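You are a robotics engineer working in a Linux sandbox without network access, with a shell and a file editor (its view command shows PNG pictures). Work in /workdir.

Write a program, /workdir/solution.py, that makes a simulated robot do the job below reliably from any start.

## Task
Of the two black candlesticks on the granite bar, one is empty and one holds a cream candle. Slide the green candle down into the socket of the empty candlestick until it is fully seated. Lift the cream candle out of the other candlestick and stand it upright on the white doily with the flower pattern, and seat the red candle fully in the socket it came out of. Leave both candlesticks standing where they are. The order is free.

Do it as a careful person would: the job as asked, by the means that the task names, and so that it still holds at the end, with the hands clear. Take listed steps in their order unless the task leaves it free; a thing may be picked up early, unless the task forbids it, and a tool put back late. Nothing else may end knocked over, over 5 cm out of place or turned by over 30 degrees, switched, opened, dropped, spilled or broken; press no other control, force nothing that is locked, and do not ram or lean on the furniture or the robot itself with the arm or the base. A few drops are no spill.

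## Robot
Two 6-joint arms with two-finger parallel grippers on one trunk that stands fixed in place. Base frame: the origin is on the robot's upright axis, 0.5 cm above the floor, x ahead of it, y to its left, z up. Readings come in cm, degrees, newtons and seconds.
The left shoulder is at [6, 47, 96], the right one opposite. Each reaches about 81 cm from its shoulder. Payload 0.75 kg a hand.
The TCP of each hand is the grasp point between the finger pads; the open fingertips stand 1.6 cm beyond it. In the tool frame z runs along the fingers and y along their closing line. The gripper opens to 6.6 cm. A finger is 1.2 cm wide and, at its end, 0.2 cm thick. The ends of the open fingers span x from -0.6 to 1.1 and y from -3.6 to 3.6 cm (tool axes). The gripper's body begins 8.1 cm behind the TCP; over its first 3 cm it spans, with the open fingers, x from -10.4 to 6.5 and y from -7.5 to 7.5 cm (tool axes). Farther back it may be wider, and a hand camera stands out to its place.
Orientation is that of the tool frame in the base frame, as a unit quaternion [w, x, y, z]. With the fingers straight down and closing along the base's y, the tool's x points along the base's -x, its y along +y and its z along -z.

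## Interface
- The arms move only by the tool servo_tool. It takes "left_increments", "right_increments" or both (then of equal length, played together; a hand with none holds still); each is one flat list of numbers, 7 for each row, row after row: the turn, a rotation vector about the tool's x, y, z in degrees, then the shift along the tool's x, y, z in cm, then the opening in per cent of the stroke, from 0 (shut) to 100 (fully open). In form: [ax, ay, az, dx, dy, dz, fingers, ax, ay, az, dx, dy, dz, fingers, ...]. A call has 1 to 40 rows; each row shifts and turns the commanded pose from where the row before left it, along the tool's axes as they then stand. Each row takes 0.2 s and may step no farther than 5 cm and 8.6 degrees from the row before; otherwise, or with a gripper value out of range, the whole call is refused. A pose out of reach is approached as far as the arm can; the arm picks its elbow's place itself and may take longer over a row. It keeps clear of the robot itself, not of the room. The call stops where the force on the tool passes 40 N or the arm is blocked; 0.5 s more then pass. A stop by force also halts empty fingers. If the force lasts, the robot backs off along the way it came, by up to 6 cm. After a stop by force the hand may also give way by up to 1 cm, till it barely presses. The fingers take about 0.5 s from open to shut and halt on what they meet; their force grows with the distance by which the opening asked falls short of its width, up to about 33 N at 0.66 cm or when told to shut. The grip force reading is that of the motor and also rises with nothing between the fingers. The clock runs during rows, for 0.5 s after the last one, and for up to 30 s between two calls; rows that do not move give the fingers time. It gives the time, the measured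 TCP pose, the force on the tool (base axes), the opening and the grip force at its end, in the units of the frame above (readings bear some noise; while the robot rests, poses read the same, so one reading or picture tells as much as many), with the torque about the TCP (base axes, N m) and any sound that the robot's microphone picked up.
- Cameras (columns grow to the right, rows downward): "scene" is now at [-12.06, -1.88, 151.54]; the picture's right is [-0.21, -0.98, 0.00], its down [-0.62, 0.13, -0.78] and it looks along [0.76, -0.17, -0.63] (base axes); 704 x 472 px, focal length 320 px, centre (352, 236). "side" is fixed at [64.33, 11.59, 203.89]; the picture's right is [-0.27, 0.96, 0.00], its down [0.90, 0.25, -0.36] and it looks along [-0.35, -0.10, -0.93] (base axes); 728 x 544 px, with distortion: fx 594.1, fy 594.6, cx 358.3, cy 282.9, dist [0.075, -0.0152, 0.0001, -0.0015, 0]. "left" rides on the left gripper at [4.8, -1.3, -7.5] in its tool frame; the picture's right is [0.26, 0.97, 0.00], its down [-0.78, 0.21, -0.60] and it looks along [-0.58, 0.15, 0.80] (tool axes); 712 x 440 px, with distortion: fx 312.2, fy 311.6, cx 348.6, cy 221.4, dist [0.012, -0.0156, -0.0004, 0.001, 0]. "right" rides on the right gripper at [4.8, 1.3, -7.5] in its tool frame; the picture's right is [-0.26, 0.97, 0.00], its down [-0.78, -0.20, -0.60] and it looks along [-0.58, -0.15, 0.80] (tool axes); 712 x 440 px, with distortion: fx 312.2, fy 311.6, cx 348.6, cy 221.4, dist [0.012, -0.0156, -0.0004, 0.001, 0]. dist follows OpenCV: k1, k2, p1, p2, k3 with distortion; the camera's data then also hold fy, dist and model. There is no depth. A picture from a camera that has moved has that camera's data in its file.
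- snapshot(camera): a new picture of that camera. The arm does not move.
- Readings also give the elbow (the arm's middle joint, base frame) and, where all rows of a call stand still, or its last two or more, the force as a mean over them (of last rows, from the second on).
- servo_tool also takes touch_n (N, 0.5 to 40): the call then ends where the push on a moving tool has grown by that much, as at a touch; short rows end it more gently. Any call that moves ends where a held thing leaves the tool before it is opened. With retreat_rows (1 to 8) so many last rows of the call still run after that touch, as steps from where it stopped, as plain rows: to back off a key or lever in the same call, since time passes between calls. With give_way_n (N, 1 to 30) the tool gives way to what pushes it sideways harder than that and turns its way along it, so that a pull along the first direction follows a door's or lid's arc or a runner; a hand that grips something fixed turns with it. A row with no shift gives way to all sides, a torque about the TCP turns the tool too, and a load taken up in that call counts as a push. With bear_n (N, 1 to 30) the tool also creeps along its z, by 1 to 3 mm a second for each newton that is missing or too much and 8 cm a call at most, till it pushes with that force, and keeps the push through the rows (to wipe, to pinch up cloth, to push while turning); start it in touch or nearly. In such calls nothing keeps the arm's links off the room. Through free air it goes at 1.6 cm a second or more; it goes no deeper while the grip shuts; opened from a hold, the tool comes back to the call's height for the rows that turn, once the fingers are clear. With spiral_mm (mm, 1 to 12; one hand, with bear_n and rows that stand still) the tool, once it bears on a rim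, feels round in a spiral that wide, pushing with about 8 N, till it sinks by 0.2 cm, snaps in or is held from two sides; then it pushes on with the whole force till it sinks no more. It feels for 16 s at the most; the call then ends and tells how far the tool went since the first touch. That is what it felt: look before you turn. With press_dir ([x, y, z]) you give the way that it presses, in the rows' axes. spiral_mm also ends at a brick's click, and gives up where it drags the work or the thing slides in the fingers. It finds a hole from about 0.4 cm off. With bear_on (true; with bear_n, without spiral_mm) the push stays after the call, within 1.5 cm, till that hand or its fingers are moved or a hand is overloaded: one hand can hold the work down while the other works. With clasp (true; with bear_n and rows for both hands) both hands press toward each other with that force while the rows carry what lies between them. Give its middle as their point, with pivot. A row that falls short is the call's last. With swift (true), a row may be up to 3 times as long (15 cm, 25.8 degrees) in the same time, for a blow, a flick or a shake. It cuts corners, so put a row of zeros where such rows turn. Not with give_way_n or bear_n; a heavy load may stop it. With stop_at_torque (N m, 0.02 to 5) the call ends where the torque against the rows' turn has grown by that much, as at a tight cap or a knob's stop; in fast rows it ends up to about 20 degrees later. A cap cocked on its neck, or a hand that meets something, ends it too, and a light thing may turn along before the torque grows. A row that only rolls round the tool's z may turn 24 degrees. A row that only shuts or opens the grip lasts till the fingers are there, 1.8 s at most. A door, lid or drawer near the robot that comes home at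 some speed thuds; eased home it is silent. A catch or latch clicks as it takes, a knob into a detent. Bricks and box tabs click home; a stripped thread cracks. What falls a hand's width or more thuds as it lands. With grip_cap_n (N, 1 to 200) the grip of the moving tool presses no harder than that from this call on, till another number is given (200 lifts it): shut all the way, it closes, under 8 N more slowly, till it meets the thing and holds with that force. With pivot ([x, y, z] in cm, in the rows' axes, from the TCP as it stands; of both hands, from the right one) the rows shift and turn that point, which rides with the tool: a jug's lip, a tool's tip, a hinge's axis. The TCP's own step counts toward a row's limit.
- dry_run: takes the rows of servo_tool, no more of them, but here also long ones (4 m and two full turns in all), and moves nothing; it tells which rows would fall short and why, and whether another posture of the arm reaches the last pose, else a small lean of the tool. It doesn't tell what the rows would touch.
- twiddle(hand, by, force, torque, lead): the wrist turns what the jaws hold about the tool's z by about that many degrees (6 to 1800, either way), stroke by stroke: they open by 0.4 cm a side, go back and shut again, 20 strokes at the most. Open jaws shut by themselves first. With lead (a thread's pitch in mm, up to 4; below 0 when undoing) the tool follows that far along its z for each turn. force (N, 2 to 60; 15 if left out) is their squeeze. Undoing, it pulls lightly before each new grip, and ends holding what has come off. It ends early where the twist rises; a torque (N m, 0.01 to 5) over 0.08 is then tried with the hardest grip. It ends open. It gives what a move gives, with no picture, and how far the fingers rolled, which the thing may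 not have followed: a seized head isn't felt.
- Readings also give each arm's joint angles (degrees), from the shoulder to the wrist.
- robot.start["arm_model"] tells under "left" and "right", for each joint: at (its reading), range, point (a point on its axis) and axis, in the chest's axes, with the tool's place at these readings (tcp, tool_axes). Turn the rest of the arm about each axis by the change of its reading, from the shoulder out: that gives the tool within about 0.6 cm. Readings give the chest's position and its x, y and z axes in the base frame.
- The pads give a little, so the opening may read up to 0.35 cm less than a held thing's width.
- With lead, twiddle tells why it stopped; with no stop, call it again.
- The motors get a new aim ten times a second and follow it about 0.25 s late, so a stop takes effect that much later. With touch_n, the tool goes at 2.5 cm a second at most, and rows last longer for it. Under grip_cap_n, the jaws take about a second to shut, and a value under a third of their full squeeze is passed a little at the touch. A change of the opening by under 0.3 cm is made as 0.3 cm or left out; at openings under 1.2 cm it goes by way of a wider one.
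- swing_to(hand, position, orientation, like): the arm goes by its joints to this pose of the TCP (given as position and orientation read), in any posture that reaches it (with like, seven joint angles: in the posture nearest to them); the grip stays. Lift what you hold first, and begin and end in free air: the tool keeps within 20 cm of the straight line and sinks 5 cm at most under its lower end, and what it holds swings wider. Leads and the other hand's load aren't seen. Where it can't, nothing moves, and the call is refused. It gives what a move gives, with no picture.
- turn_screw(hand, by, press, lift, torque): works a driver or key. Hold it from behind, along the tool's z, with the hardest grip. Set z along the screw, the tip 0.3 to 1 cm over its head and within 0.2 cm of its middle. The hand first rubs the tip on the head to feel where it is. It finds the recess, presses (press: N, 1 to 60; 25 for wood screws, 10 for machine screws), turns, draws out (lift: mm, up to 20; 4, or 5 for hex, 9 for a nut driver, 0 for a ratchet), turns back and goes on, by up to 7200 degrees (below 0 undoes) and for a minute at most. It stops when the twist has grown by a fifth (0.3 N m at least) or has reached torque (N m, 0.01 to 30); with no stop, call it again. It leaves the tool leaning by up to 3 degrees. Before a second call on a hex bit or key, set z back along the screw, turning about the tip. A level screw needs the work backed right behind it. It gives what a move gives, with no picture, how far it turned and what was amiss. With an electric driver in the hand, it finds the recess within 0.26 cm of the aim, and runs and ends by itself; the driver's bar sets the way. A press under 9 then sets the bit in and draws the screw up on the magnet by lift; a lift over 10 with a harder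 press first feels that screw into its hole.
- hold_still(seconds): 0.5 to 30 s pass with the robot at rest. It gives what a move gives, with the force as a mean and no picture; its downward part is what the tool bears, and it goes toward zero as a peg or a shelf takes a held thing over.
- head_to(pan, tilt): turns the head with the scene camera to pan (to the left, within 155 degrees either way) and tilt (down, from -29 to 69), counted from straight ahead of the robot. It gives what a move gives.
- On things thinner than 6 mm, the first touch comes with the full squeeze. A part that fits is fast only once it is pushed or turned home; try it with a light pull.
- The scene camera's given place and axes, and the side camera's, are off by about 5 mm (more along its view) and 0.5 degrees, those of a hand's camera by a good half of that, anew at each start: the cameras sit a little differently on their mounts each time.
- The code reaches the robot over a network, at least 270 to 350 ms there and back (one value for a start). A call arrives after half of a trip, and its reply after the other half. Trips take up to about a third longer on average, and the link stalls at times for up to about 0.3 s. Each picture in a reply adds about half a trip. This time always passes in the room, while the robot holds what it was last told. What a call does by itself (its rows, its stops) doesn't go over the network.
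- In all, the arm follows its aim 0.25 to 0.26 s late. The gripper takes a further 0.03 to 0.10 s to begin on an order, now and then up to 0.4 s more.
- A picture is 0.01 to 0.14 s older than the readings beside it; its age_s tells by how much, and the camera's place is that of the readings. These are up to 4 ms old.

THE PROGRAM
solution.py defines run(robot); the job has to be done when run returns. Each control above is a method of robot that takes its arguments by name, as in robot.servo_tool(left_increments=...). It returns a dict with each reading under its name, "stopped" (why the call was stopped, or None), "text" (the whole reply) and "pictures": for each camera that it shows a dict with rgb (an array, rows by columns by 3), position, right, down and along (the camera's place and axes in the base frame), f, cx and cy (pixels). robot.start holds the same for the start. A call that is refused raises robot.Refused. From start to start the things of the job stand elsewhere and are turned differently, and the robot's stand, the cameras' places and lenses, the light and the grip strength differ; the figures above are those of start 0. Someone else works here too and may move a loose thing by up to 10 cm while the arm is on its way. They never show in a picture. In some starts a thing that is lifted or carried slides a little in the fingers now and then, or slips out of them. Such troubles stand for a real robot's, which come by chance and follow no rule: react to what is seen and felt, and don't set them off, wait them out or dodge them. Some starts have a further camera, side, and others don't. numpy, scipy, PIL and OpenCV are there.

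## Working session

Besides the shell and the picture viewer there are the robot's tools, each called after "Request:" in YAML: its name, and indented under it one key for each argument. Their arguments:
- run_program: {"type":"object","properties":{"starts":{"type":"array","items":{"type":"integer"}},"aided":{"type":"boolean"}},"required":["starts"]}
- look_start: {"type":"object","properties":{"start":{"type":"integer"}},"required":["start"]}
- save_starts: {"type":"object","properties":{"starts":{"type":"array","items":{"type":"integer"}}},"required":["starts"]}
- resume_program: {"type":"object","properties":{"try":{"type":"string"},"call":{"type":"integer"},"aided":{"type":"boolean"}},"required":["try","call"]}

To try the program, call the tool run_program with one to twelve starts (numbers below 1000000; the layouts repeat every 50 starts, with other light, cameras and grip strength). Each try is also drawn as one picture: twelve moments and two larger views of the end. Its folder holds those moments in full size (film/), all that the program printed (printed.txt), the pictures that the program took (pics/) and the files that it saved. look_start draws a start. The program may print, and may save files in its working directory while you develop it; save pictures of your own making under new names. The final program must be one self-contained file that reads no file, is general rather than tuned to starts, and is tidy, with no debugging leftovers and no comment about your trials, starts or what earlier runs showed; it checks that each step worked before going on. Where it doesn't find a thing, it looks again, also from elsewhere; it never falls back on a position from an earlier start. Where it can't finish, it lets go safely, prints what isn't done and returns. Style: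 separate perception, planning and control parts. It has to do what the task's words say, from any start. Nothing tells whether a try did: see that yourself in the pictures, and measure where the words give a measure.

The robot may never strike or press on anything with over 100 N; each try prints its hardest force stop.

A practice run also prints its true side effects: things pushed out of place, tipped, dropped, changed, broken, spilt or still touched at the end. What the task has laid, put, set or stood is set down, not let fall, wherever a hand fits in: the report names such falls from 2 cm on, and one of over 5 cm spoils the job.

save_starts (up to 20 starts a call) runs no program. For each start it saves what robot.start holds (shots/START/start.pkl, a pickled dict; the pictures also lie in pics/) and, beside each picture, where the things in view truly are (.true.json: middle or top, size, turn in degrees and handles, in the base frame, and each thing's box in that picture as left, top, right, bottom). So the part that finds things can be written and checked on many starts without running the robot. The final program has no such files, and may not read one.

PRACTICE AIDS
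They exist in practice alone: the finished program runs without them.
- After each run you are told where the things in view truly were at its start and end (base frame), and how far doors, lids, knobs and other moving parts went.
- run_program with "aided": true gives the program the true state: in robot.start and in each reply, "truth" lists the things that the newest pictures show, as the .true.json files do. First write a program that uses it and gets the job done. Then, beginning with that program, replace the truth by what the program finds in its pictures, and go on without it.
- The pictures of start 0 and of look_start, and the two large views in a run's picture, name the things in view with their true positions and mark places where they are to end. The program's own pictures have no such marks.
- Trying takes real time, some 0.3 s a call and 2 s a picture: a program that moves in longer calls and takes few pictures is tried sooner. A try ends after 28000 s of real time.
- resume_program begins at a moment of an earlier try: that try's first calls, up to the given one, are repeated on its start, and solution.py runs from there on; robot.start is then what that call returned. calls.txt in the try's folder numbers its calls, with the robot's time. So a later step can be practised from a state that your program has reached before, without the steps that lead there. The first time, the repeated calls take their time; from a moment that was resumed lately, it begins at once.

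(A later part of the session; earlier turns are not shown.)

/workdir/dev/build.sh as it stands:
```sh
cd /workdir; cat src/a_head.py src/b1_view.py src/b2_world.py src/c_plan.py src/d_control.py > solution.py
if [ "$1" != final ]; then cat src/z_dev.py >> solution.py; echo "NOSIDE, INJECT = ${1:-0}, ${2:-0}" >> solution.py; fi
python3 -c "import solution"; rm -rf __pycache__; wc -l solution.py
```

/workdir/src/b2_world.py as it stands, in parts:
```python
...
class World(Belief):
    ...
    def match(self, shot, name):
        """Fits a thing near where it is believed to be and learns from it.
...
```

```bash
cd /workdir && cat src/z_dev.py; cat dev/seg.py dev/endcrops.py; mkdir -p old/v6 && cp src/* old/v6/; ls runs | tail -12
```

```text
# ---- development wrapper
_run = run
def run(robot):
    import pickle, traceback, time, builtins
    np.set_printoptions(precision=2, suppress=True, linewidth=200)
    log = []; out = open('dev.txt', 'w'); S = dict(truth=robot.start.get('truth'), n=0, calls=0, clock=0)
    def say(*a): builtins.print(*a, file=out, flush=True)
    def loud(*a): say('##', *a); builtins.print('[%d]' % S['calls'], *a)
    globals()['print'] = loud
    def slim(r):
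        r = dict(r); r.pop('text', None)
        r['pictures'] = {c: {k: v for k, v in p.items() if k != 'rgb'} for c, p in (r.get('pictures') or {}).items()}
        if 'truth' in r: r['truth'] = [t for t in r['truth'] if 'magnet' not in t['name']]
        return r
    class Spy:
        Refused = robot.Refused
        start = robot.start if not NOSIDE else {**robot.start, 'pictures': {c: p for c, p in robot.start['pictures'].items() if c != 'side'}}
        def __getattr__(self, name):
            def call(**k):
                r = getattr(robot, name)(**k); S['calls'] += 1
                log.append((name, k, slim(r))); S['truth'] = r.get('truth'); S['clock'] = r.get('clock', S['clock'])
                extra = [l for l in r.get('text', '').split('\n') if 'heard' in l.lower()]
                if extra: loud('SOUND', extra)
                for h in SIDES:
                    if h + '_wrist_force' in r: S[h] = np.linalg.norm(r[h + '_wrist_force'])
                return r
            return call
    def wrap(owner, name, after):
        f = owner[name] if isinstance(owner, dict) else getattr(owner, name)
        def g(*a, **k):
            r = f(*a, **k); after(r, *a, **k); return r
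        owner.__setitem__(name, g) if isinstance(owner, dict) else setattr(owner, name, g)
    Q = []
    wrap(World, 'match', lambda q, w, shot, name: q is not None and Q.append('%s/%s %.2f' % (name[:2], shot.eye[:2], q)))
    def tracked(seen, w, shots, *a, **k):
        say('LOOK %d call %d t=%.0f' % (S['n'], S['calls'], S['clock']), ', '.join(Q[:24])); Q.clear()
        if S['truth']:
            e = []
            for n in w.things():
                P = w.pose(n); p = P.apply((SEAT_H if n in STICKS else 2.75) * UP)
                T = [t for t in S['truth'] if t['name'] == ('candlestick socket' if n in STICKS else 'votive candle')]
                if not T: continue
                t = min(T, key=lambda t: np.linalg.norm(t.get('top', t.get('centre')) - p))
                e.append('%s%s' % (n[:2], p - t.get('top', t.get('centre'))) + (' tilt %.0f/%d' % (np.degrees(np.arccos(min(1, P.R[2, 2]))), t['tilt']) if n in CANDLES and (w.parent(n) != 'bar' or t['tilt'] or P.R[2, 2] < 0.9) else ''))
            for c in CANDLES:
                if w.parent(c) in SIDES:
                    C = [np.array(t['centre']) for t in S['truth'] if t['name'] == 'votive candle']; K = [np.array(t['top']) for t in S['truth'] if t['name'] == 'candlestick socket']
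                    if C and K:
                        C = min(C, key=lambda p: np.linalg.norm(p - w.pose(c).p)); K = min(K, key=lambda p: np.linalg.norm(p - C))
                        if np.linalg.norm((C - K)[:2]) < 2: e.append('TRUE%s' % (C - K - 2.75 * UP))
            say('     err', ' '.join(e), [(t['centre'], t['tilt']) for t in S['truth'] if t['name'] == 'votive candle'] if w.missing() else '')
        for n in CANDLES:
            if w.parent(n) in SIDES:
                r = w.relative(n, w.parent(n)); say('     held', r.p, 'pitch %.1f roll %.1f' % tuple(np.degrees(np.arcsin(-r.R[2, :0:-1]))), [w.relative(s, n).p - SEAT_H * UP for s in STICKS if s in w and np.linalg.norm(w.relative(s, n).p[:2]) < 3])
            elif w.parent(n) in STICKS and n in (seen or ()): say('     seated', n, w.relative(w.parent(n), n).p - SEAT_H * UP)
        for sh in shots:
            v = sh.view; im = np.uint8((v.tone * 15.9).clip(0, 255))[:, :, ::-1].copy(); im[~sh.free, 0] = 150
            for n in w.things():
                for p in v.outline(Body(n, w.relative(sh.eye, n)), w.depth_map(sh, n) > w.depth(sh, n, w.pose(n).p))[1]:
                    cv2.circle(im, tuple(np.round(p * 4).astype(int).tolist()), 4, (0, 255, 255) if seen is None or n in seen else (0, 0, 255), -1, shift=2)
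            im = im[v.MARGIN:-v.MARGIN, v.MARGIN:-v.MARGIN]
            cv2.imwrite('o%03d_%s.jpg' % (S['n'], sh.eye[:2]), im[::-1, ::-1] if sh.eye[0] in 'lr' else im)
        log.append(('state', S['n'], (w.x.copy(), w.P.astype(float), {n: (m[0], m[1].p, m[1].R) for n, m in w.mounts.items()}, dict(w.joints), dict(w.openings)))); S['n'] += 1
    wrap(World, 'track', tracked); wrap(World, 'survey', tracked)
    wrap(Arm, 'move', lambda r, a, poses, *x, **k: say('   move', S['calls'], a.side[0], len(poses), 'to', poses[-1].p.round(1), 'off', a.pose.p - poses[-1].p, ''.join('-0+'[int(b) + 1] for b in a.ways), 'F%.0f' % S[a.side]))
    wrap(Arm, 'trim', lambda r, a, point, shift: say('   trim', S['calls'], shift, off(a)))
    def off(a): return [a.world.relative(s, n).p - SEAT_H * UP for n in [a.world.load(a.side)] for s in STICKS if n and s in a.world and np.linalg.norm(a.world.relative(s, n).p[:2]) < 3] or a.pose.p
    wrap(Arm, 'sink', lambda r, a, cm: say('   sink', S['calls'], '%.2f' % cm, off(a), ''.join('-0+'[int(b) + 1] for b in a.ways), 'F%.0f' % S[a.side]))
    wrap(Job, 'poise', lambda *a: say('   poised'))
    wrap(Arm, 'grip', lambda r, a, shut: say('   grip', shut, a.world.openings[a.side]))
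    hp = lambda R: np.degrees([np.arctan2(-R[0, 1], R[1, 1]), np.arctan2(-R[2, 2], -R[2, 0])]).round()
    wrap(globals(), 'plan_transfer', lambda p, w, c, *a, **k: say('PLAN', c, p.side, 'cost %.2f' % p.cost, hp(p.take), hp(p.put), p.support, p.goal.p, 'axes', p.source.R[:, 2], p.goal.R[:, 2]))
    wrap(Router, 'route', lambda r, ro, *a, **k: say('   route', 'inset %.0f' % min(ro.world.inset(p.p) for p in r[1]) if ro.load is not None else '', 'risk %.2f' % r[0]))
    if INJECT >= 100:
        rnd = np.random.default_rng(int(robot.start['pictures']['scene']['rgb'].sum()) + INJECT)
        due = {'green', 'red'}
        plain = Job.line_up
        def faulty(j, c, plan):
            a = j.arms[plan.side]
            if c in due:
                due.discard(c); shift = rnd.uniform(0.9, 1.6) * level_directions(1)[rnd.integers(360)] + rnd.uniform(1, 4) * UP
                a.move([a.pose.shifted(shift)], 0.5)
                a.fingers = 100.0; a.send([a.command] * 3); a.move([a.pose.shifted(-5 * a.pose.R[:, 2])]); a.grip(True)
                raise Setback('INJECTED drop of %s at %s' % (c, shift))
            return plain(j, c, plan)
        Job.line_up = faulty
    elif INJECT:
        rnd = np.random.default_rng(int(robot.start['pictures']['scene']['rgb'].sum()) + INJECT)
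        due = {c: (rnd.uniform(0.05, 0.8), rnd.uniform(5, 35)) for c in rnd.choice(CANDLES, 2, replace=False)}
        plain = Arm.move
        def faulty(a, poses, *x, **k):
            c = a.world.load(a.side)
            if c in due and len(poses) > 4:
                share, tilt = due.pop(c); way = in_steps([a.pose, *poses], 1.9, 4.9); n = 1 + int(share * len(way))
                plain(a, way[:n] + [way[n].twisted(np.r_[0, 0, 0, np.radians(tilt) * unit(way[n].R @ np.r_[0, 0.5 * rnd.standard_normal(), rnd.standard_normal()])], way[n].p)])
                a.fingers = 100.0; a.send([a.command] * 2); a.grip(True); plain(a, [way[n]])
                raise Setback('INJECTED drop of %s at %s' % (c, way[n].p.round()))
            plain(a, poses, *x, **k)
        Arm.move = faulty
    log.append(('start', {}, slim(robot.start)))
    t0 = time.process_time()
    try:
        _run(Spy())
    except Exception:
        loud(traceback.format_exc())
        raise
    finally:
        loud('end t=%.0f cpu=%.0f' % (S['clock'], time.process_time() - t0))
        pickle.dump(log, open('log.pkl', 'wb'))
import sys,re
# seg.py RUN first last [names]
a,b=int(sys.argv[2]),int(sys.argv[3]); keep=sys.argv[4].split(',') if len(sys.argv)>4 else []; n=0
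for l in open('runs/%s/dev.txt'%sys.argv[1]):
    l=l.rstrip(); m=re.match(r'(?:LOOK \d+ call|   move|   trim|   sink) (\d+)',l)
    if m: n=int(m[1])
    if a<=n<=b:
        if l.startswith('     err'):
            if not keep: continue
            l='  err '+' '.join(x for x in re.findall(r'\w+\[[^\]]*\](?: tilt \S+)?',l) if x[:2] in keep+['TR'])+(l[l.index('[(['):] if '[([' in l else '')
        if l.startswith('     seated') and not any(k in l for k in keep): continue
        print(re.sub(r'array|(?<=[ \[]) +','',l)[:230])
import json, glob, os, numpy as np, cv2
ends = {
40: [(40.2,5.8,114.2),(68.3,-18.1,89.0),(40.8,-9.1,114.2)],
41: [(46.4,11.9,114.6),(70.2,-23.2,89.4),(40.9,-8.8,114.6)],
42: [(57.1,10.7,114.3),(70.9,-21.9,89.2),(39.4,-11.6,114.3)],
43: [(55.1,13.7,115.6),(65.9,-13.1,90.5),(32.6,7.5,115.6)],
44: [(53.3,15.7,114.4),(66.2,-19.1,89.3),(33.6,-9.3,114.4)],
45: [(37.7,4.7,114.9),(61.1,-21.6,89.8),(29.8,-10.3,114.9)],
46: [(50.8,7.8,114.3),(70.4,-20.7,89.2),(44.0,-6.3,114.3)],
47: [(40.4,8.9,115.4),(63.5,-18.6,90.2),(37.3,-9.2,115.4)],
48: [(49.7,17.0,114.9),(69.1,-15.9,89.8),(34.9,-0.2,114.9)],
49: [(51.8,11.4,115.9),(62.3,-19.4,90.8),(40.7,2.0,115.9)]}
def crop(png, p, size=150):
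    c = json.load(open(png[:-4]+'.json'))
    c = c.get('camera', c) if isinstance(c.get('camera'), dict) else c
    im = cv2.imread(png)
    d = np.array(p) - np.array(c['position'])
    z = d @ np.array(c['along'])
    u = c['cx'] + c['f'] * (d @ np.array(c['right'])) / z
    v = c['cy'] + c['f'] * (d @ np.array(c['down'])) / z
    r = abs(c['f'] * 7.0 / z)
    s = size / (2*r)
    M = np.array([[s,0,size/2-s*u],[0,s,size/2-s*v]])
    out = cv2.warpAffine(im, M, (size,size), flags=cv2.INTER_CUBIC)
    if np.array(c['down'])[2] > 0: out = out[::-1, ::-1].copy()
    return out
rows=[]
for s,ps in ends.items():
    d=f'runs/022_start{s}/pics'
    last=lambda cam: sorted(glob.glob(f'{d}/*_{cam}.png'))[-1]
    row=[crop(last('scene'),ps[0]),crop(last('left'),ps[0]),crop(last('scene'),ps[2]),crop(last('right'),ps[2]),
         crop(last('scene'),ps[1]),crop(last('right'),ps[1]),crop(last('left'),ps[1])]
    row=np.hstack(row); cv2.putText(row,str(s),(3,16),0,0.6,(0,255,255),2); rows.append(row)
cv2.imwrite('dev/end_a.png',np.vstack(rows[:5])); cv2.imwrite('dev/end_b.png',np.vstack(rows[5:]))
023_start73957
023_start85008
023_start96159
030_start47
031_start101
031_start152
031_start401
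031_start7301
032_start101
032_start301
032_start47
032_start51
```

```bash
cd /workdir && python3 dev/seg.py 032_start101 42 72 fi,se,gr
```

```text
LOOK 12 call 42 t=80 gr/ri 0.57, fi/ri 0.48
 err fi[0.06 0.37 0.54] se[-0.12 0.55 0.55] gr[-0.02 0.42 0.61] tilt 0/0
 held [0.21 -0.1 3.83] pitch 25.6 roll 0.2 []
 route inset 3 risk 0.66
 move 43 r 6 to [54.7 -19.3 116. ] off [-0.32 -0.28 -0.02] -+-+-- F18
LOOK 13 call 45 t=87 se/ri 0.51, se/sc 0.58, gr/ri 0.54, fi/sc 0.67, re/sc 0.78
 err fi[-23.67 -13.71 0.5 ] se[-0.14 0.57 0.51] gr[-0.13 0.22 0.46] tilt 0/0
 held [0.2 -0.12 3.82] pitch 26.2 roll -0.1 []
 route inset 3 risk 1.09
 move 46 r 6 to [69.3 -29.8 119.6] off [-0.09 -0.24 0.48] +-+--+ F34
LOOK 14 call 48 t=94 gr/ri 0.57, se/ri 0.00, se/sc 0.60, fi/sc 0.70, re/sc 0.78
 err fi[0.03 0.39 0.5 ] se[-0.13 0.57 0.52] gr[-0.04 0.44 0.45] tilt 1/0 TRUE[-0.2 -0.1 4.55]
 held [0.2 -0.13 3.82] pitch 26.3 roll 0.3 [([-0.1 , -0.21, 4.48])]
 move 49 r 1 to [69.3 -29.8 118.6] off [-0.06 0.05 0.16] +-+--+ F31
 sink 50 0.86 [([-0.06, 0.05, 2.19])] +-+--+ F32
LOOK 15 call 51 t=100 gr/ri 0.48, se/ri 0.59
 err fi[0.04 0.4 0.52] se[-0.1 0.58 0.53] gr[-0.15 0.55 0.47] tilt 0/1 TRUE[-0.1 0.2 2.25]
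 held [0.21 -0.14 3.82] pitch 26.5 roll 0.8 [([-0.16, 0.18, 2.19])]
 poised
 trim 52 [0.16 -0.18 -0. ] [([-0.09, 0.18, 2.29])]
 trim 53 [0.09 -0.18 -0. ] [([0.02, -0.08, 2.29])]
 sink 54 0.49 [([-0.01, -0.07, 1.93])] --+--+ F30
LOOK 16 call 55 t=105 gr/ri 0.51, se/ri 0.58
 err fi[0.05 0.41 0.53] se[-0.08 0.58 0.55] gr[-0.15 0.59 0.53] tilt 0/0 TRUE[0. -0.1 1.95]
 held [0.19 -0.14 3.84] pitch 26.1 roll 0.6 [([-0.07, -0.07, 1.93])]
 sink 56 1.23 [([-0.15, -0.09, 0.77])] --+--+ F30
 sink 57 0.40 [([-0.09, -0.1 , 0.73])] --+--+ F26
LOOK 17 call 59 t=110 se/ri 0.54, gr/ri 0.54
 err fi[0.04 0.41 0.52] se[-0.11 0.58 0.53] gr[-0.11 0.57 0.48] tilt 1/1 TRUE[-0.1 -0.1 0.65]
 held [0.16 -0.12 3.88] pitch 25.1 roll 0.1 [([-0.12, -0.13, 0.6 ])]
## Setback: the green candle catches on the socket's rim
 move 60 r 1 to [69.3 -29.8 118.7] off [0.15 0.12 -0.67] -+-++- F7
 sink 61 0.30 [([-0.03, 0.11, 2.55])] --+--+ F32
LOOK 18 call 62 t=115 gr/ri 0.51, se/ri 0.66
 err fi[0.04 0.41 0.52] se[-0.11 0.58 0.53] gr[-0.09 0.57 0.47] tilt 0/1 TRUE[0. 0.1 2.65]
 held [0.18 -0.08 3.85] pitch 25.3 roll 0.3 [([0.02, 0.11, 2.58])]
 poised
 sink 63 0.78 [([0.04, 0.09, 1.95])] --+--+ F30
LOOK 19 call 64 t=118 gr/ri 0.54, se/ri 0.57
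 err fi[0.04 0.41 0.52] se[-0.11 0.58 0.54] gr[-0.05 0.55 0.42] tilt 1/1 TRUE[0. 0.1 2.05]
 held [0.22 -0.07 3.85] pitch 25.2 roll 1.0 [([0.05, 0.12, 1.94])]
 sink 65 1.24 [([0.07, 0.08, 0.76])] --+--+ F30
 sink 66 0.40 [([0.05, 0.06, 0.29])] --+--+ F28
 sink 67 0.40 [([-0.03, 0.03, 0.06])] --+--+ F27
 sink 68 0.40 [([-0.03, 0.02, 0.08])] --+--+ F27
LOOK 20 call 70 t=127 se/ri 0.55, gr/ri 0.50
 err fi[0.04 0.41 0.51] se[-0.11 0.58 0.53] gr[-0.04 0.54 0.43] tilt 1/2 TRUE[-0.2 0. 0.15]
 held [0.19 -0.08 3.87] pitch 24.8 roll 0.6 [([-0.12, -0.01, 0.05])]
 grip False 6.57
 move 72 r 1 to [61.1 -31.6 119.5] off [-0.36 -0.15 0.87] +-+-++ F18
```

```bash
cd /workdir && sed -i "s/candle catches on the socket's rim/candle stops short of the socket's bottom/" src/d_control.py && grep -n "stops short" src/d_control.py && bash dev/build.sh 1 7
```

```text
267:                print(f"Setback: the {colour} candle stops short of the socket's bottom")
1624 solution.py
```

Request:
run_program:
  starts: [151,3001,152,7301]
  aided: true

```text
start 151: the program ran to its end; ended at 245 s after 124 calls; force stops 0; side effects: candle tipped; candle was dropped, not set down; picture: runs/033_start151/film.png
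truly, at the start (base frame, cm): votive candle middle [49.5, 58.1, 90.7], turned 124.0 degrees; candlestick socket top [51.3, 75.1, 113.1], turned 4.0 degrees; votive candle middle [44.5, 48.4, 115.9], turned -39.0 degrees; lace doily middle [71.2, 42.2, 88.0], its own corners [[46.7, 41.8, 88.0], [78.0, 20.0, 88.1], [94.7, 42.3, 88.0], [63.4, 64.1, 88.0]], 100% lying open; votive candle middle [56.8, 39.7, 90.7], turned -39.0 degrees; candlestick socket top [44.5, 48.4, 113.1], turned -39.0 degrees; calendar magnet middle [44.5, -37.3, 119.2], turned -129.0 degrees; candlestick middle [44.5, 48.4, 101.2], turned -39.0 degrees; wooden lid middle [46.9, -63.4, 97.8], turned -39.0 degrees; salt crock middle [46.9, -63.4, 92.7], turned -39.0 degrees; candlestick middle [51.3, 75.1, 101.2], turned 4.0 degrees; flower magnet middle [58.6, -19.8, 118.0], turned -129.0 degrees; flower magnet middle [58.8, -19.6, 123.8], turned -129.0 degrees; flower magnet middle [58.5, -19.9, 132.8], turned -129.0 degrees
truly, at the end (base frame, cm): votive candle middle [51.2, 75.1, 115.9], turned -174.0 degrees; candlestick socket top [51.3, 75.1, 113.1], turned 4.0 degrees; votive candle middle [64.6, 48.1, 90.6], turned 30.0 degrees; lace doily middle [71.2, 42.2, 88.0], its own corners [[46.7, 41.8, 88.0], [78.0, 20.0, 88.1], [94.7, 42.3, 88.0], [63.4, 64.1, 88.0]], 100% lying open; votive candle middle [44.4, 48.4, 115.9], turned -134.0 degrees; candlestick socket top [44.5, 48.4, 113.1], turned -39.0 degrees; calendar magnet middle [44.5, -37.3, 119.2], turned -129.0 degrees; wooden lid middle [46.9, -63.4, 97.8], turned -39.0 degrees; salt crock middle [46.9, -63.4, 92.7], turned -39.0 degrees; candlestick middle [44.5, 48.4, 101.2], turned -39.0 degrees; flower magnet middle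 [58.6, -19.8, 118.0], turned -129.0 degrees; candlestick middle [51.3, 75.1, 101.2], turned 4.0 degrees; flower magnet middle [58.8, -19.6, 123.8], turned -129.0 degrees; flower magnet middle [58.5, -19.9, 132.8], turned -129.0 degrees
[19] Setback: the candle left the fingers
[23] For now there is no safe way to handle the cream candle.
[79] Setback: the candle left the fingers
[120] For now there is no safe way to handle the cream candle.
[122] For now there is no safe way to handle the cream candle.
[124] Not done: the cream candle isn't in its place
[124] end t=236 cpu=37

start 3001: the program ran to its end; ended at 281 s after 143 calls; force stops 0; side effects: none; picture: runs/033_start3001/film.png
truly, at the start (base frame, cm): votive candle middle [56.0, -41.3, 89.3], turned 79.0 degrees; candlestick socket top [69.3, -30.6, 111.7], turned -41.0 degrees; votive candle middle [45.6, -44.7, 114.5], turned -84.0 degrees; lace doily middle [60.1, -67.9, 86.6], its own corners [[42.5, -50.9, 86.6], [49.2, -88.4, 86.7], [76.8, -84.4, 86.6], [70.1, -46.9, 86.6]], 100% lying open; votive candle middle [48.2, -59.5, 89.3], turned -84.0 degrees; candlestick socket top [45.6, -44.7, 111.7], turned -84.0 degrees; candlestick middle [45.6, -44.7, 99.8], turned -84.0 degrees
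truly, at the end (base frame, cm): votive candle middle [69.3, -30.7, 114.5], turned 107.0 degrees; candlestick socket top [69.3, -30.6, 111.7], turned -41.0 degrees; votive candle middle [60.9, -68.5, 89.3], turned -121.0 degrees; lace doily middle [60.1, -67.9, 86.6], its own corners [[42.5, -50.9, 86.6], [49.3, -88.5, 86.7], [76.8, -84.4, 86.6], [70.0, -46.9, 86.6]], 100% lying open; votive candle middle [45.5, -44.7, 114.5], turned -102.0 degrees; candlestick socket top [45.6, -44.7, 111.7], turned -84.0 degrees; candlestick middle [45.6, -44.7, 99.8], turned -84.0 degrees; village magnet middle [31.2, -100.3, 122.1], turned -174.0 degrees; village magnet middle [29.8, -100.3, 131.3], turned -174.0 degrees; village magnet middle [31.9, -100.1, 137.9], turned -174.0 degrees; souvenir magnet middle [22.1, -101.3, 117.3], turned -174.0 degrees; lid middle [54.3, -93.0, 120.4], turned -124.0 degrees
[15] SOUND ['heard: thud']
[16] Setback: the candle left the fingers
[68] Setback: the candle left the fingers
[143] Done: the green and red candles are seated and the cream one stands on the doily.
[143] end t=279 cpu=35

start 152: the program ran to its end; ended at 401 s after 207 calls; force stops 1, the hardest at 53 N; side effects: candle was dropped, not set down; candle was dropped, not set down; picture: runs/033_start152/film.png
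truly, at the start (base frame, cm): votive candle middle [42.9, 41.9, 90.2], turned 50.0 degrees; candlestick socket top [55.5, 51.6, 112.6], turned 109.0 degrees; votive candle middle [41.6, 26.4, 115.4], turned -41.0 degrees; lace doily middle [68.0, 19.2, 87.5], its own corners [[43.5, 19.7, 87.5], [73.9, -3.3, 87.6], [91.5, 18.3, 87.5], [61.1, 41.3, 87.5]], 100% lying open; votive candle middle [53.5, 17.3, 90.2], turned -41.0 degrees; candlestick socket top [41.6, 26.4, 112.6], turned -41.0 degrees; calendar magnet middle [38.1, -59.2, 118.7], turned -131.0 degrees; round magnet middle [44.4, -51.6, 118.8], turned -131.0 degrees; flower magnet middle [52.9, -42.3, 117.5], turned -131.0 degrees; candlestick middle [41.6, 26.4, 100.7], turned -41.0 degrees; round magnet middle [58.0, -36.2, 122.7], turned -131.0 degrees; candlestick middle [55.5, 51.6, 100.7], turned 109.0 degrees; freezer door middle [55.1, -44.3, 139.1], turned to 0.0 degrees (shut 0.0, open 110.0); souvenir magnet middle [62.7, -31.1, 118.2], turned -131.0 degrees; village magnet middle [63.4, -30.3, 127.8], turned -131.0 degrees; village magnet middle [62.7, -31.1, 134.9], turned -131.0 degrees
truly, at the end (base frame, cm): votive candle middle [55.5, 51.7, 115.4], turned 122.0 degrees; candlestick socket top [55.6, 51.6, 112.6], turned 110.0 degrees; votive candle middle [66.7, 24.2, 90.2], turned -63.0 degrees; lace doily middle [68.0, 19.2, 87.5], its own corners [[43.5, 19.7, 87.5], [73.8, -3.3, 87.6], [91.5, 18.3, 87.5], [61.1, 41.4, 87.5]], 100% lying open; votive candle middle [41.5, 26.4, 115.4], turned -143.0 degrees; candlestick socket top [41.6, 26.4, 112.6], turned -41.0 degrees; calendar magnet middle [38.1, -59.2, 118.7], turned -131.0 degrees; round magnet middle [44.4, -51.6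, 118.8], turned -131.0 degrees; flower magnet middle [52.9, -42.3, 117.5], turned -131.0 degrees; round magnet middle [58.0, -36.2, 122.7], turned -131.0 degrees; freezer door middle [55.1, -44.3, 139.1], turned to 0.0 degrees (shut 0.0, open 110.0); souvenir magnet middle [62.7, -31.1, 118.2], turned -131.0 degrees; candlestick middle [55.6, 51.6, 100.7], turned 110.0 degrees; candlestick middle [41.6, 26.4, 100.7], turned -41.0 degrees; village magnet middle [63.4, -30.3, 127.8], turned -131.0 degrees; village magnet middle [62.7, -31.1, 134.9], turned -131.0 degrees
truly, parts that move: freezer door turns from 0 (shut) to 110 (open) degrees: 0 at the start, 0 to 0 on the way, 0 at the end
[49] SOUND ['heard: thud']
[50] Setback: the candle left the fingers
[102] Setback: stopped in row 6 (left hand): the held thing left the tool; the commanded pose is now the measured one
[123] SOUND ['heard: thud']
[124] Setback: the candle left the fingers
[141] Setback: stopped in row 3 (left hand): the force on the tool passed its limit at 53 N (the readings are from after the stop); the commanded pose is now the measured one
[207] Done: the green and red candles are seated and the cream one stands on the doily.
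[207] end t=400 cpu=49

start 7301: the program ran to its end; ended at 412 s after 209 calls; force stops 0; side effects: candle was dropped, not set down; candle was dropped, not set down; picture: runs/033_start7301/film.png
truly, at the start (base frame, cm): votive candle middle [49.5, 58.1, 90.6], turned 124.0 degrees; candlestick socket top [51.3, 75.1, 113.0], turned 4.0 degrees; votive candle middle [44.5, 48.4, 115.8], turned -39.0 degrees; lace doily middle [71.2, 42.2, 87.9], its own corners [[46.7, 41.8, 87.9], [78.0, 20.0, 88.0], [94.7, 42.3, 87.9], [63.4, 64.1, 87.9]], 100% lying open; votive candle middle [56.8, 39.7, 90.7], turned -39.0 degrees; candlestick socket top [44.5, 48.4, 113.0], turned -39.0 degrees; calendar magnet middle [44.5, -37.3, 119.1], turned -129.0 degrees; souvenir magnet middle [44.0, -37.8, 128.5], turned -129.0 degrees; candlestick middle [44.5, 48.4, 101.2], turned -39.0 degrees; round magnet middle [50.5, -29.5, 119.2], turned -129.0 degrees; round magnet middle [50.0, -30.2, 125.2], turned -129.0 degrees; wooden lid middle [46.9, -63.4, 97.8], turned -39.0 degrees; palm magnet middle [50.8, -29.5, 133.6], turned -129.0 degrees; round magnet middle [53.9, -25.3, 124.3], turned -129.0 degrees; salt crock middle [46.9, -63.4, 92.6], turned -39.0 degrees; village magnet middle [45.6, -35.9, 144.6], turned -129.0 degrees
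truly, at the end (base frame, cm): votive candle middle [51.3, 75.0, 115.8], turned -154.0 degrees; candlestick socket top [51.3, 75.1, 113.0], turned 4.0 degrees; votive candle middle [72.8, 37.6, 90.7], turned -49.0 degrees; lace doily middle [71.2, 42.2, 87.9], its own corners [[46.7, 41.8, 87.9], [78.0, 20.0, 88.0], [94.7, 42.3, 87.9], [63.4, 64.1, 87.9]], 100% lying open; votive candle middle [44.5, 48.2, 115.8], turned -100.0 degrees; candlestick socket top [44.5, 48.4, 113.0], turned -39.0 degrees; calendar magnet middle [44.5, -37.3, 119.1], turned -129.0 degrees; souvenir magnet middle [44.0, -37.8, 128.5], turned -129.0 degrees; round magnet middle [50.5, -29.5, 119.2], turned -129.0 degrees; round magnet middle [50.0, -30.2, 125.2], turned -129.0 degrees; wooden lid middle [46.9, -63.4, 97.8], turned -39.0 degrees; palm magnet middle [50.8, -29.5, 133.6], turned -129.0 degrees; round magnet middle [53.9, -25.3, 124.3], turned -129.0 degrees; salt crock middle [46.9, -63.4, 92.6], turned -39.0 degrees; candlestick middle [44.5, 48.4, 101.2], turned -39.0 degrees; village magnet middle [45.6, -35.9, 144.6], turned -129.0 degrees
[18] SOUND ['heard: thud']
[19] Setback: the candle left the fingers
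[95] SOUND ['heard: thud']
[96] Setback: the candle left the fingers
[115] Setback: stopped in row 5 (left hand): the held thing left the tool; the commanded pose is now the measured one
[167] Setback: stopped in row 5 (left hand): the held thing left the tool; the commanded pose is now the measured one
[209] Done: the green and red candles are seated and the cream one stands on the doily.
[209] end t=411 cpu=57
```

```bash
cd /workdir && python3 dev/seg.py 033_start152 84 104 cr,gr,re; echo ......; python3 dev/seg.py 033_start152 124 150 cr,gr,re
```

```text
LOOK 23 call 85 t=153 fi/le 0.64, gr/le 0.77
 err cr[-0.11 -0.31 0.11] gr[0.17 -0.43 0.11] tilt 1/1 re[-0.02 -0.38 0.1 ] TRUE[-0.2 0.1 0.05]
 held [0.16 -0.09 3.91] pitch 41.4 roll -0.3 [([-0.15, 0.13, 0.1 ])]
 grip False 6.59
 move 87 l 1 to [48.7 50.7 122.5] off [-0.12 0.25 0.37] ---++- F8
LOOK 24 call 88 t=159 gr/le 0.82, gr/le 0.85, fi/le 0.72
 err cr[-0.13 -0.32 0.11] gr[-0.01 -0.38 0.03] tilt 1/0 re[-0.03 -0.4 0.1 ]
 seated green [-0.01 0.1 0.01]
PLAN red left cost 0.42 [42. 30.] [-30. 30.] second candlestick [41.54 26.1 112.66] axes [0. 0. 1.] [0. 0. 1.]
 route risk 0.05
 move 89 l 32 to [37.4 13.3 100.5] off [0.07 -0.45 -0.47] ++-+++ F16
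LOOK 25 call 91 t=168 se/le 0.67, se/sc 0.72, fi/sc 0.62, cr/le 0.67, cr/sc 0.37, re/le 0.78, gr/sc 0.72, gr/sc 0.73
 err cr[-0.14 -0.32 0.11] gr[-0.04 -0.37 0.03] tilt 1/0 re[-0.07 -0.36 0.11]
 seated green [-0.01 0.11 0.02]
 route risk 0.05
 move 92 l 6 to [47.6 11.7 96. ] off [-0.1 0.11 0.99] +-++-- F5
LOOK 26 call 93 t=172 re/le 0.78, se/le 0.53, cr/le 0.37, fi/le 0.64, gr/le 0.61, gr/le 0.62
 err cr[-0.19 -0.32 0.11] gr[-0.1 -0.37 0.04] tilt 1/0 re[-0.12 -0.34 0.12]
 seated green [-0.03 0.1 0.02]
 move 94 l 1 to [50.5 14.4 93.7] off [-0.03 0.01 -0.69] ++++-- F7
LOOK 27 call 95 t=176 re/le 0.69, cr/le 0.49, se/le 0.44, fi/le 0.76, gr/le 0.59, gr/le 0.60
 err cr[-0.19 -0.32 0.1 ] gr[-0.1 -0.38 0.03] tilt 1/0 re[-0.12 -0.33 0.12]
 seated green [-0.03 0.1 0.02]
 move 96 l 1 to [50.8 14.6 93.5] off [-0.02 -0.05 -0.18] +--+-+ F7
 move 97 l 1 to [53.5 17.1 91.4] off [-0.01 0.09 -0.07] ++++-- F6
LOOK 28 call 98 t=180 re/le 0.60, fi/le 0.75, gr/le 0.61, gr/le 0.62
 err cr[-0.2 -0.32 0.1 ] gr[-0.11 -0.38 0.04] tilt 1/0 re[-0.12 -0.33 0.13]
 seated green [-0.03 0.1 0.02]
 grip True 5.19
 move 100 l 1 to [53.5 17.2 92. ] off [0.09 -0.05 -0.44] +---++ F10
 move 101 l 1 to [53.5 17.2 93.3] off [-0. 0.12 -0.07] +---++ F12
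## Setback: stopped in row 6 (left hand): the held thing left the tool; the commanded pose is now the measured one
 grip False 6.59
 route risk 0.32
 move 104 l 6 to [29. 49.1 126. ] off [0.63 0.74 -0.92] ++--++ F17
......
 move 126 l 6 to [29. 49.1 126. ] off [-0.32 0.51 0.32] ++--++ F17
LOOK 36 call 128 t=249 fi/le 0.62, fi/sc 0.64, se/le 0.46, se/sc 0.69, gr/le 0.74, gr/sc 0.70, gr/le 0.75, gr/sc 0.70, cr/le 0.57, cr/sc 0.39
 err cr[-0.24 -0.33 0.09] gr[-0.14 -0.38 0.03] tilt 1/0[([55.5, 51.7, 115.4], 0), ([66.7, 24.2, 90.2], 0), ([49.0, 15.1, 90.1], 90)]
 seated green [-0.03 0.11 0.03]
LOOK 37 call 128 t=249 re/sc 0.06, re/sc 0.55, re/sc 0.52, re/sc 0.22, re/sc 0.26, re/sc 0.52, re/sc 0.25, re/sc 0.04, re/sc 0.55, re/sc 0.56, re/sc 0.24, re/sc 0.47, re/sc 0.28, re/sc 0.48, re/sc 0.26, re/sc 0.15, re/sc 0.14, re/
 err cr[-0.24 -0.33 0.09] gr[-0.14 -0.38 0.03] tilt 1/0 re[-0.2 -0.22 0.13] tilt 90/90
PLAN red left cost 9.25 [7. 24.] [-0. 60.] bar [36. 39.29 90.23] axes [-0.12 0.99 0. ] [0. 1. 0.]
 route risk 0.43
 move 129 l 26 to [31.4 15. 101.1] off [-0.5 -0.5 0.44] ++-+-- F13
LOOK 38 call 131 t=260 se/le 0.65, se/sc 0.72, fi/le 0.55, fi/sc 0.64, re/le 0.71, re/sc 0.52, re/le 0.72, re/sc 0.52, cr/le 0.60, cr/sc 0.35, gr/sc 0.72, gr/sc 0.72
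 err cr[-0.24 -0.31 0.08] gr[-0.15 -0.36 0.02] tilt 1/0 re[-0.27 -0.22 0.1 ] tilt 90/90
 seated green [-0.03 0.11 0.03]
 route risk 0.40
 move 132 l 6 to [40.6 13.7 95.5] off [0.3 -0.22 0.3 ] ++++-- F6
LOOK 39 call 133 t=266 re/le 0.74, re/le 0.74, se/le 0.52, cr/le 0.46
 err cr[-0.24 -0.32 0.08] gr[-0.15 -0.37 0.02] tilt 1/0 re[-0.23 -0.24 0.09] tilt 90/90
 move 134 l 1 to [44.7 14.3 93.6] off [-0.12 -0.05 -0.13] ++-+-- F14
LOOK 40 call 135 t=269 re/le 0.71, re/le 0.72, se/le 0.59, fi/le 0.54
 err cr[-0.24 -0.32 0.09] gr[-0.14 -0.37 0.03] tilt 1/0 re[-0.23 -0.24 0.11] tilt 90/90
 move 136 l 1 to [45.2 14.3 93.4] off [-0.07 -0.01 -0.03] ++-+-+ F13
 move 137 l 1 to [49. 14.8 91.7] off [-0.1 -0.68 1.13] ++-+-- F20
 move 138 l 1 to [49. 14.8 91.7] off [-0.05 -0.68 1.18] ++++-- F24
 move 139 l 1 to [49. 14.8 91.7] off [-0.09 -0.63 1.32] ++++-- F31
 move 140 l 1 to [49. 14.8 91.7] off [-0.13 -0.63 1.46] ++++-- F39
## Setback: stopped in row 3 (left hand): the force on the tool passed its limit at 53 N (the readings are from after the stop); the commanded pose is now the measured one
PLAN red left cost 6.40 [8. 24.] [-0. 60.] bar [36. 39.29 90.22] axes [-0.14 0.99 0. ] [0. 1. 0.]
 route risk 0.37
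 move 142 l 6 to [40.6 13.7 95.5] off [-0.06 -0.22 0.54] +-++-- F17
LOOK 41 call 143 t=285 re/le 0.45, re/le 0.40, re/le 0.23, re/le 0.26, re/le 0.69, re/le 0.69, re/le 0.66, re/le 0.16, re/le 0.71, se/le 0.11, cr/le 0.13, cr/le 0.38
 err cr[-0.24 -0.33 0.09] gr[-0.15 -0.37 0.03] tilt 1/0 re[-0.31 -0.15 -0.01] tilt 90/90
 move 144 l 1 to [44.9 14.5 93.6] off [0.08 -0.03 0.41] ++++-- F6
LOOK 42 call 145 t=289 re/le 0.59, re/le 0.60, cr/le 0.28, se/le 0.00
 err cr[-0.24 -0.33 0.09] gr[-0.15 -0.37 0.03] tilt 1/0 re[-0.32 -0.15 -0. ] tilt 90/90
 move 146 l 1 to [45.3 14.5 93.4] off [-0.03 0.03 0.06] ++-+-- F14
 move 147 l 1 to [49.2 14.7 91.7] off [-0.3 -0.56 1.15] ++-+-- F22
 move 148 l 1 to [49.2 14.7 91.7] off [0.28 0.36 -0.57] ++++-- F6
 move 149 l 1 to [49.2 14.7 91.7] off [0.29 0.36 -0.49] ----++ F10
 move 150 l 1 to [49.2 14.7 91.7] off [0.24 0.43 -0.33] ----++ F12
```

```bash
cd /workdir && python3 dev/seg.py 033_start7301 96 120 cr,gr,re; echo ......; python3 dev/seg.py 033_start7301 150 172 cr,gr,re; echo .....; python3 dev/seg.py 033_start151 15 24 cr,gr,re
```

```text
 move 98 l 6 to [25.7 59. 126. ] off [-0.11 -0.14 0.15] +-+-++ F15
LOOK 29 call 100 t=202 se/le 0.54, se/sc 0.64, fi/le 0.50, fi/sc 0.69, re/le 0.73, re/sc 0.75, cr/sc 0.64, cr/sc 0.64
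 err cr[-0.14 -0.39 0.04] re[-0.16 -0.26 0.07][([41.0, 61.3, 90.6], 0), ([72.8, 37.6, 90.7], 0), ([56.8, 39.7, 90.7], 0)]
LOOK 30 call 100 t=202 gr/le 0.83, gr/sc 0.75, gr/le 0.34, gr/sc 0.22, gr/le 0.33, gr/sc 0.29, gr/le 0.31, gr/sc 0.41, gr/le 0.25, gr/sc 0.22, gr/le 0.19, gr/sc 0.68, gr/le 0.28, gr/sc 0.21, gr/le 0.31, gr/sc 0.20, gr/le 0.34, gr/
 err cr[-0.14 -0.39 0.04] gr[-0.06 -0.25 0.13] re[-0.16 -0.26 0.06]
PLAN green left cost 0.03 [-0. 42.] [30. 42.] second candlestick [51.31 74.82 113.1 ] axes [0. 0. 1.] [0. 0. 1.]
 route risk 0.16
 move 101 l 11 to [31. 60.2 108.5] off [-0.11 -0.26 -0.02] +++--+ F7
LOOK 31 call 103 t=210 se/le 0.52, se/sc 0.58, fi/le 0.65, fi/sc 0.71, gr/le 0.87, gr/sc 0.73, gr/le 0.87, gr/sc 0.73, re/sc 0.75, cr/sc 0.65, cr/sc 0.65
 err cr[-0.14 -0.39 0.04] gr[-0.07 -0.25 0.13] re[-0.16 -0.26 0.07]
 route risk 0.16
 move 104 l 6 to [34.2 61.1 97.9] off [0.09 -0.12 0.05] +++--+ F7
LOOK 32 call 105 t=214 se/le 0.60, gr/le 0.76, gr/le 0.76, fi/le 0.71
 err cr[-0.14 -0.39 0.03] gr[-0.08 -0.24 0.13] re[-0.16 -0.26 0.06]
 move 106 l 1 to [37.6 61.1 94.9] off [-0. -0.03 -0.12] -+---+ F12
LOOK 33 call 107 t=218 gr/le 0.75, gr/le 0.75, se/le 0.50, fi/le 0.73
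 err cr[-0.15 -0.39 0.02] gr[-0.08 -0.25 0.13] re[-0.16 -0.26 0.04]
 trim 108 [0.39 0.03 -0.21] [37.97 61.06 94.89]
 move 109 l 1 to [37.9 61.1 94.6] off [-0. -0.07 0.05] -++--+ F7
 move 110 l 1 to [41.1 61.1 91.8] off [-0.01 0.04 -0.11] -+---+ F12
LOOK 34 call 111 t=224 gr/le 0.69, gr/le 0.70, se/le 0.62, fi/le 0.68
 err cr[-0.15 -0.39 0.03] gr[-0.09 -0.25 0.15] re[-0.16 -0.26 0.06]
 grip True 5.25
 move 113 l 1 to [41.2 61.2 92.5] off [-0.03 0. -0.14] ---++- F9
 move 114 l 1 to [41.2 61.2 93.8] off [-0.01 -0.06 0.03] ---++- F10
## Setback: stopped in row 5 (left hand): the held thing left the tool; the commanded pose is now the measured one
 grip False 6.57
 route risk 0.03
 move 117 l 6 to [25.7 59. 126. ] off [0.46 0.44 -0.61] ++-++- F17
LOOK 35 call 119 t=240 se/le 0.54, se/sc 0.65, fi/le 0.52, fi/sc 0.69, re/le 0.71, re/sc 0.75, cr/sc 0.64, cr/sc 0.64
 err cr[-0.14 -0.39 0.03] re[-0.16 -0.26 0.06][([41.7, 61.6, 90.6], 0), ([72.8, 37.6, 90.7], 0), ([56.8, 39.7, 90.7], 0)]
LOOK 36 call 119 t=240 gr/le 0.83, gr/sc 0.77, gr/le 0.29, gr/sc 0.21, gr/le 0.31, gr/sc 0.62, gr/le 0.27, gr/sc 0.35, gr/le 0.28, gr/sc 0.19, gr/le 0.25, gr/sc 0.19, gr/le 0.20, gr/sc 0.61, gr/le 0.83, gr/sc 0.77, gr/le 0.27, gr/
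 err cr[-0.14 -0.39 0.03] gr[-0.03 -0.24 0.12] re[-0.16 -0.26 0.06]
PLAN green left cost 0.02 [-0. 38.] [30. 38.] second candlestick [51.29 74.82 113.09] axes [0. 0. 1.] [0. 0. 1.]
 route risk 0.18
 move 120 l 11 to [31.4 60.7 107.9] off [-0.1 -0.1 -0.41] +++--+ F6
......
LOOK 45 call 150 t=295 se/le 0.33, gr/le 0.55
 err cr[-0.13 -0.38 0.01] gr[-0.06 -0.24 -0.07] tilt 1/0 re[-0.16 -0.25 0.03] TRUE[0. -0.2 0.15]
 held [0.15 -0.03 3.79] pitch 36.8 roll -0.5 [([-0.08, -0.21, 0.01])]
 grip False 6.6
 move 152 l 1 to [45.2 71.1 122.5] off [0.01 -0.27 0.35] +-+-++ F16
LOOK 46 call 153 t=301 gr/le 0.78, gr/le 0.81, se/le 0.70
 err cr[-0.13 -0.39 0.01] gr[-0.16 -0.38 0.06] tilt 1/0 re[-0.15 -0.26 0.04]
 seated green [-0.1 -0.15 0.04]
PLAN red left cost 0.18 [54. 42.] [-0. 42.] first candlestick [44.4 48.09 113.06] axes [0. 0. 1.] [0. 0. 1.]
 route risk 0.16
 move 154 l 27 to [55.7 35. 108.9] off [0.14 -0.19 -0.53] -+++-- F4
LOOK 47 call 156 t=309 se/le 0.62, se/sc 0.46, fi/le 0.38, fi/sc 0.69, cr/le 0.67, cr/sc 0.61, cr/le 0.69, cr/sc 0.61, gr/sc 0.62, gr/sc 0.65, re/sc 0.75
 err cr[-0.12 -0.4 0.01] gr[-0.16 -0.4 0.07] tilt 1/0 re[-0.14 -0.27 0.04]
 seated green [-0.1 -0.16 0.05]
 route risk 0.16
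 move 157 l 6 to [52.7 34. 97.9] off [-0.03 0.12 -0.08] -+++-- F6
LOOK 48 call 158 t=314 fi/le 0.55, re/le 0.76, cr/le 0.63, cr/le 0.63, se/le 0.60, gr/le 0.59, gr/le 0.62
 err cr[-0.11 -0.4 0.01] gr[-0.19 -0.41 0.07] tilt 1/0 re[-0.13 -0.27 0.04]
 seated green [-0.12 -0.16 0.04]
 move 159 l 1 to [54.7 36.7 94.9] off [-0.03 -0.03 -0.05] ++++-- F7
LOOK 49 call 160 t=317 re/le 0.73, fi/le 0.41, cr/le 0.62, cr/le 0.62, se/le 0.66
 err cr[-0.1 -0.41 -0. ] gr[-0.19 -0.4 0.06] tilt 1/0 re[-0.13 -0.27 0.04]
 trim 161 [0.25 0.34 -0.28] [54.87 37.01 94.62]
 move 162 l 1 to [56.8 39.6 91.8] off [-0.04 -0.05 0.01] ++++-- F7
LOOK 50 call 163 t=322 re/le 0.70, fi/le 0.30, cr/le 0.77, cr/le 0.79
 err cr[-0.1 -0.41 -0.01] gr[-0.18 -0.41 0.06] tilt 1/0 re[-0.14 -0.27 0.05]
 grip True 5.25
 move 165 l 1 to [56.7 39.5 92.4] off [-0.08 0.02 -0.34] +---++ F10
 move 166 l 1 to [56.7 39.5 93.7] off [0.01 -0.02 0.07] +---++ F8
## Setback: stopped in row 5 (left hand): the held thing left the tool; the commanded pose is now the measured one
 grip False 6.6
 route risk 0.11
 move 169 l 6 to [25.7 59. 126. ] off [0.38 0.85 -0.86] ++--++ F17
LOOK 51 call 171 t=340 se/le 0.56, se/sc 0.65, fi/le 0.57, fi/sc 0.71, gr/le 0.74, gr/sc 0.62, gr/le 0.75, gr/sc 0.62, cr/sc 0.65, cr/sc 0.65
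 err cr[-0.1 -0.42 0.01] gr[-0.18 -0.4 0.09] tilt 1/0[([51.3, 75.0, 115.8], 0), ([72.8, 37.6, 90.7], 0), ([57.1, 40.1, 90.7], 0)]
 seated green [-0.12 -0.15 0.05]
LOOK 52 call 171 t=340 re/sc 0.32, re/sc 0.70, re/sc 0.21, re/sc 0.25, re/sc 0.66, re/sc 0.51, re/sc 0.22, re/sc 0.70, re/sc 0.40, re/sc 0.66, re/sc 0.70, re/sc 0.38, re/sc 0.25, re/sc 0.51, re/sc 0.20, re/sc 0.21, re/le 0.12, re/
 err cr[-0.1 -0.41 0.01] gr[-0.18 -0.4 0.09] tilt 1/0 re[-0.16 -0.26 0.03]
PLAN red left cost 0.19 [60. 46.] [-0. 46.] first candlestick [44.42 48.07 113.07] axes [0. 0. 1.] [0. 0. 1.]
 route risk 0.15
 move 172 l 24 to [44.9 35.1 103.1] off [-0.1 -0.78 0.13] ++-+-- F13
.....
 move 15 l 1 to [44.3 48.2 121. ] off [0.12 0.12 0.13] -+-++- F15
LOOK 6 call 16 t=29 cr/le 0.66, fi/le 0.68, se/le 0.39
 err cr[-0.27 -0.06 0.36] tilt 1/0 gr[-0.22 0. 0.32] re[-0.12 0.06 0.33] TRUE[0.2 0. 4.15]
 held [0.05 -0.06 3.53] pitch 38.1 roll -0.2 [([0.19, -0.03, 4.19])]
 route inset 12 risk 0.79
 move 17 l 17 to [64.7 46.7 116.8] off [0.13 -0.21 -0.17] -+++-- F7
## Setback: the candle left the fingers
 grip False 6.59
 route risk 0.10
 move 21 l 6 to [25.7 59. 126. ] off [-0.2 0.23 -0.2 ] +---++ F8
LOOK 7 call 23 t=49 se/le 0.52, se/sc 0.61, fi/le 0.43, fi/sc 0.69, gr/le 0.83, gr/sc 0.77, re/le 0.72, re/sc 0.69
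 err gr[-0.21 0. 0.34] re[-0.1 0.06 0.34][([49.5, 58.1, 90.7], 0), ([64.6, 48.1, 90.6], 90), ([56.8, 39.7, 90.7], 0)]
LOOK 8 call 23 t=49 cr/le 0.19, cr/sc 0.17, cr/le 0.15, cr/sc 0.03, cr/le 0.31, cr/sc 0.04, cr/le 0.18, cr/sc 0.03, cr/le 0.26, cr/sc 0.03, cr/sc 0.02, cr/le 0.20, cr/sc 0.24, cr/le 0.28, cr/sc 0.18, cr/le 0.16, cr/sc 0.03, cr/sc 
 err cr[-0.28 0.19 0.37] tilt 90/90 gr[-0.2 -0.01 0.34] re[-0.1 0.04 0.34]
PLAN cream left cost 22.29 [31. 84.] [-0. 48.] bar [36. 57.29 90.97] axes [-0.52 0.85 0. ] [0. 1. 0.]
## For now there is no safe way to handle the cream candle.
PLAN green left cost 0.86 [-36. 38.] [30. 38.] second candlestick [51.02 75.12 113.42] axes [0. 0. 1.] [0. 0. 1.]
 route risk 0.28
 move 24 l 15 to [38.1 61.3 106.2] off [0.17 -0.34 0.03] +++--+ F6
```

```bash
cd /workdir && cat > dev/bringstat.py <<'E'
import re,glob,numpy as np,collections
res=collections.defaultdict(list)
for f in sorted(glob.glob('runs/*/dev.txt')):
    n=int(f.split('/')[1][:3])
    if n<12: continue
    prev=None;k=0
    for l in open(f):
        m=re.match(r'   move (\d+) (\w) (\d+) to \[([^\]]*)\] off \[([^\]]*)\].* F(\d+)',l)
        if not m:
            prev=None; continue
        to=np.array(m[4].split(),float); off=np.linalg.norm(np.array(m[5].split(),float))
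        k=k+1 if prev is not None and np.linalg.norm(to-prev)<0.12 else 1
        prev=to
        if m[3]=='1': res[k].append((round(off,2),f.split('/')[1],m[1],m[6]))
for k in sorted(res):
    v=sorted(res[k],reverse=True); print(k,len(v),v[:7])
E
python3 dev/bringstat.py
```

```text
1 1762 [(np.float64(1.32), '033_start152', '137', '20'), (np.float64(1.31), '033_start152', '147', '22'), (np.float64(1.08), '012_start15', '191', '25'), (np.float64(1.08), '012_start15', '154', '22'), (np.float64(0.96), '014_start16', '31', '24'), (np.float64(0.95), '032_start101', '72', '18'), (np.float64(0.93), '014_start11', '162', '21')]
2 22 [(np.float64(1.36), '033_start152', '138', '24'), (np.float64(0.73), '033_start152', '148', '6'), (np.float64(0.44), '013_start17', '60', '37'), (np.float64(0.37), '013_start15', '90', '36'), (np.float64(0.3), '012_start15', '183', '35'), (np.float64(0.27), '016_start24', '12', '5'), (np.float64(0.26), '017_start26', '133', '23')]
3 3 [(np.float64(1.47), '033_start152', '139', '31'), (np.float64(0.67), '033_start152', '149', '10'), (np.float64(0.16), '013_start17', '61', '32')]
4 2 [(np.float64(1.6), '033_start152', '140', '39'), (np.float64(0.59), '033_start152', '150', '12')]
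5 1 [(np.float64(0.39), '033_start152', '151', '15')]
```

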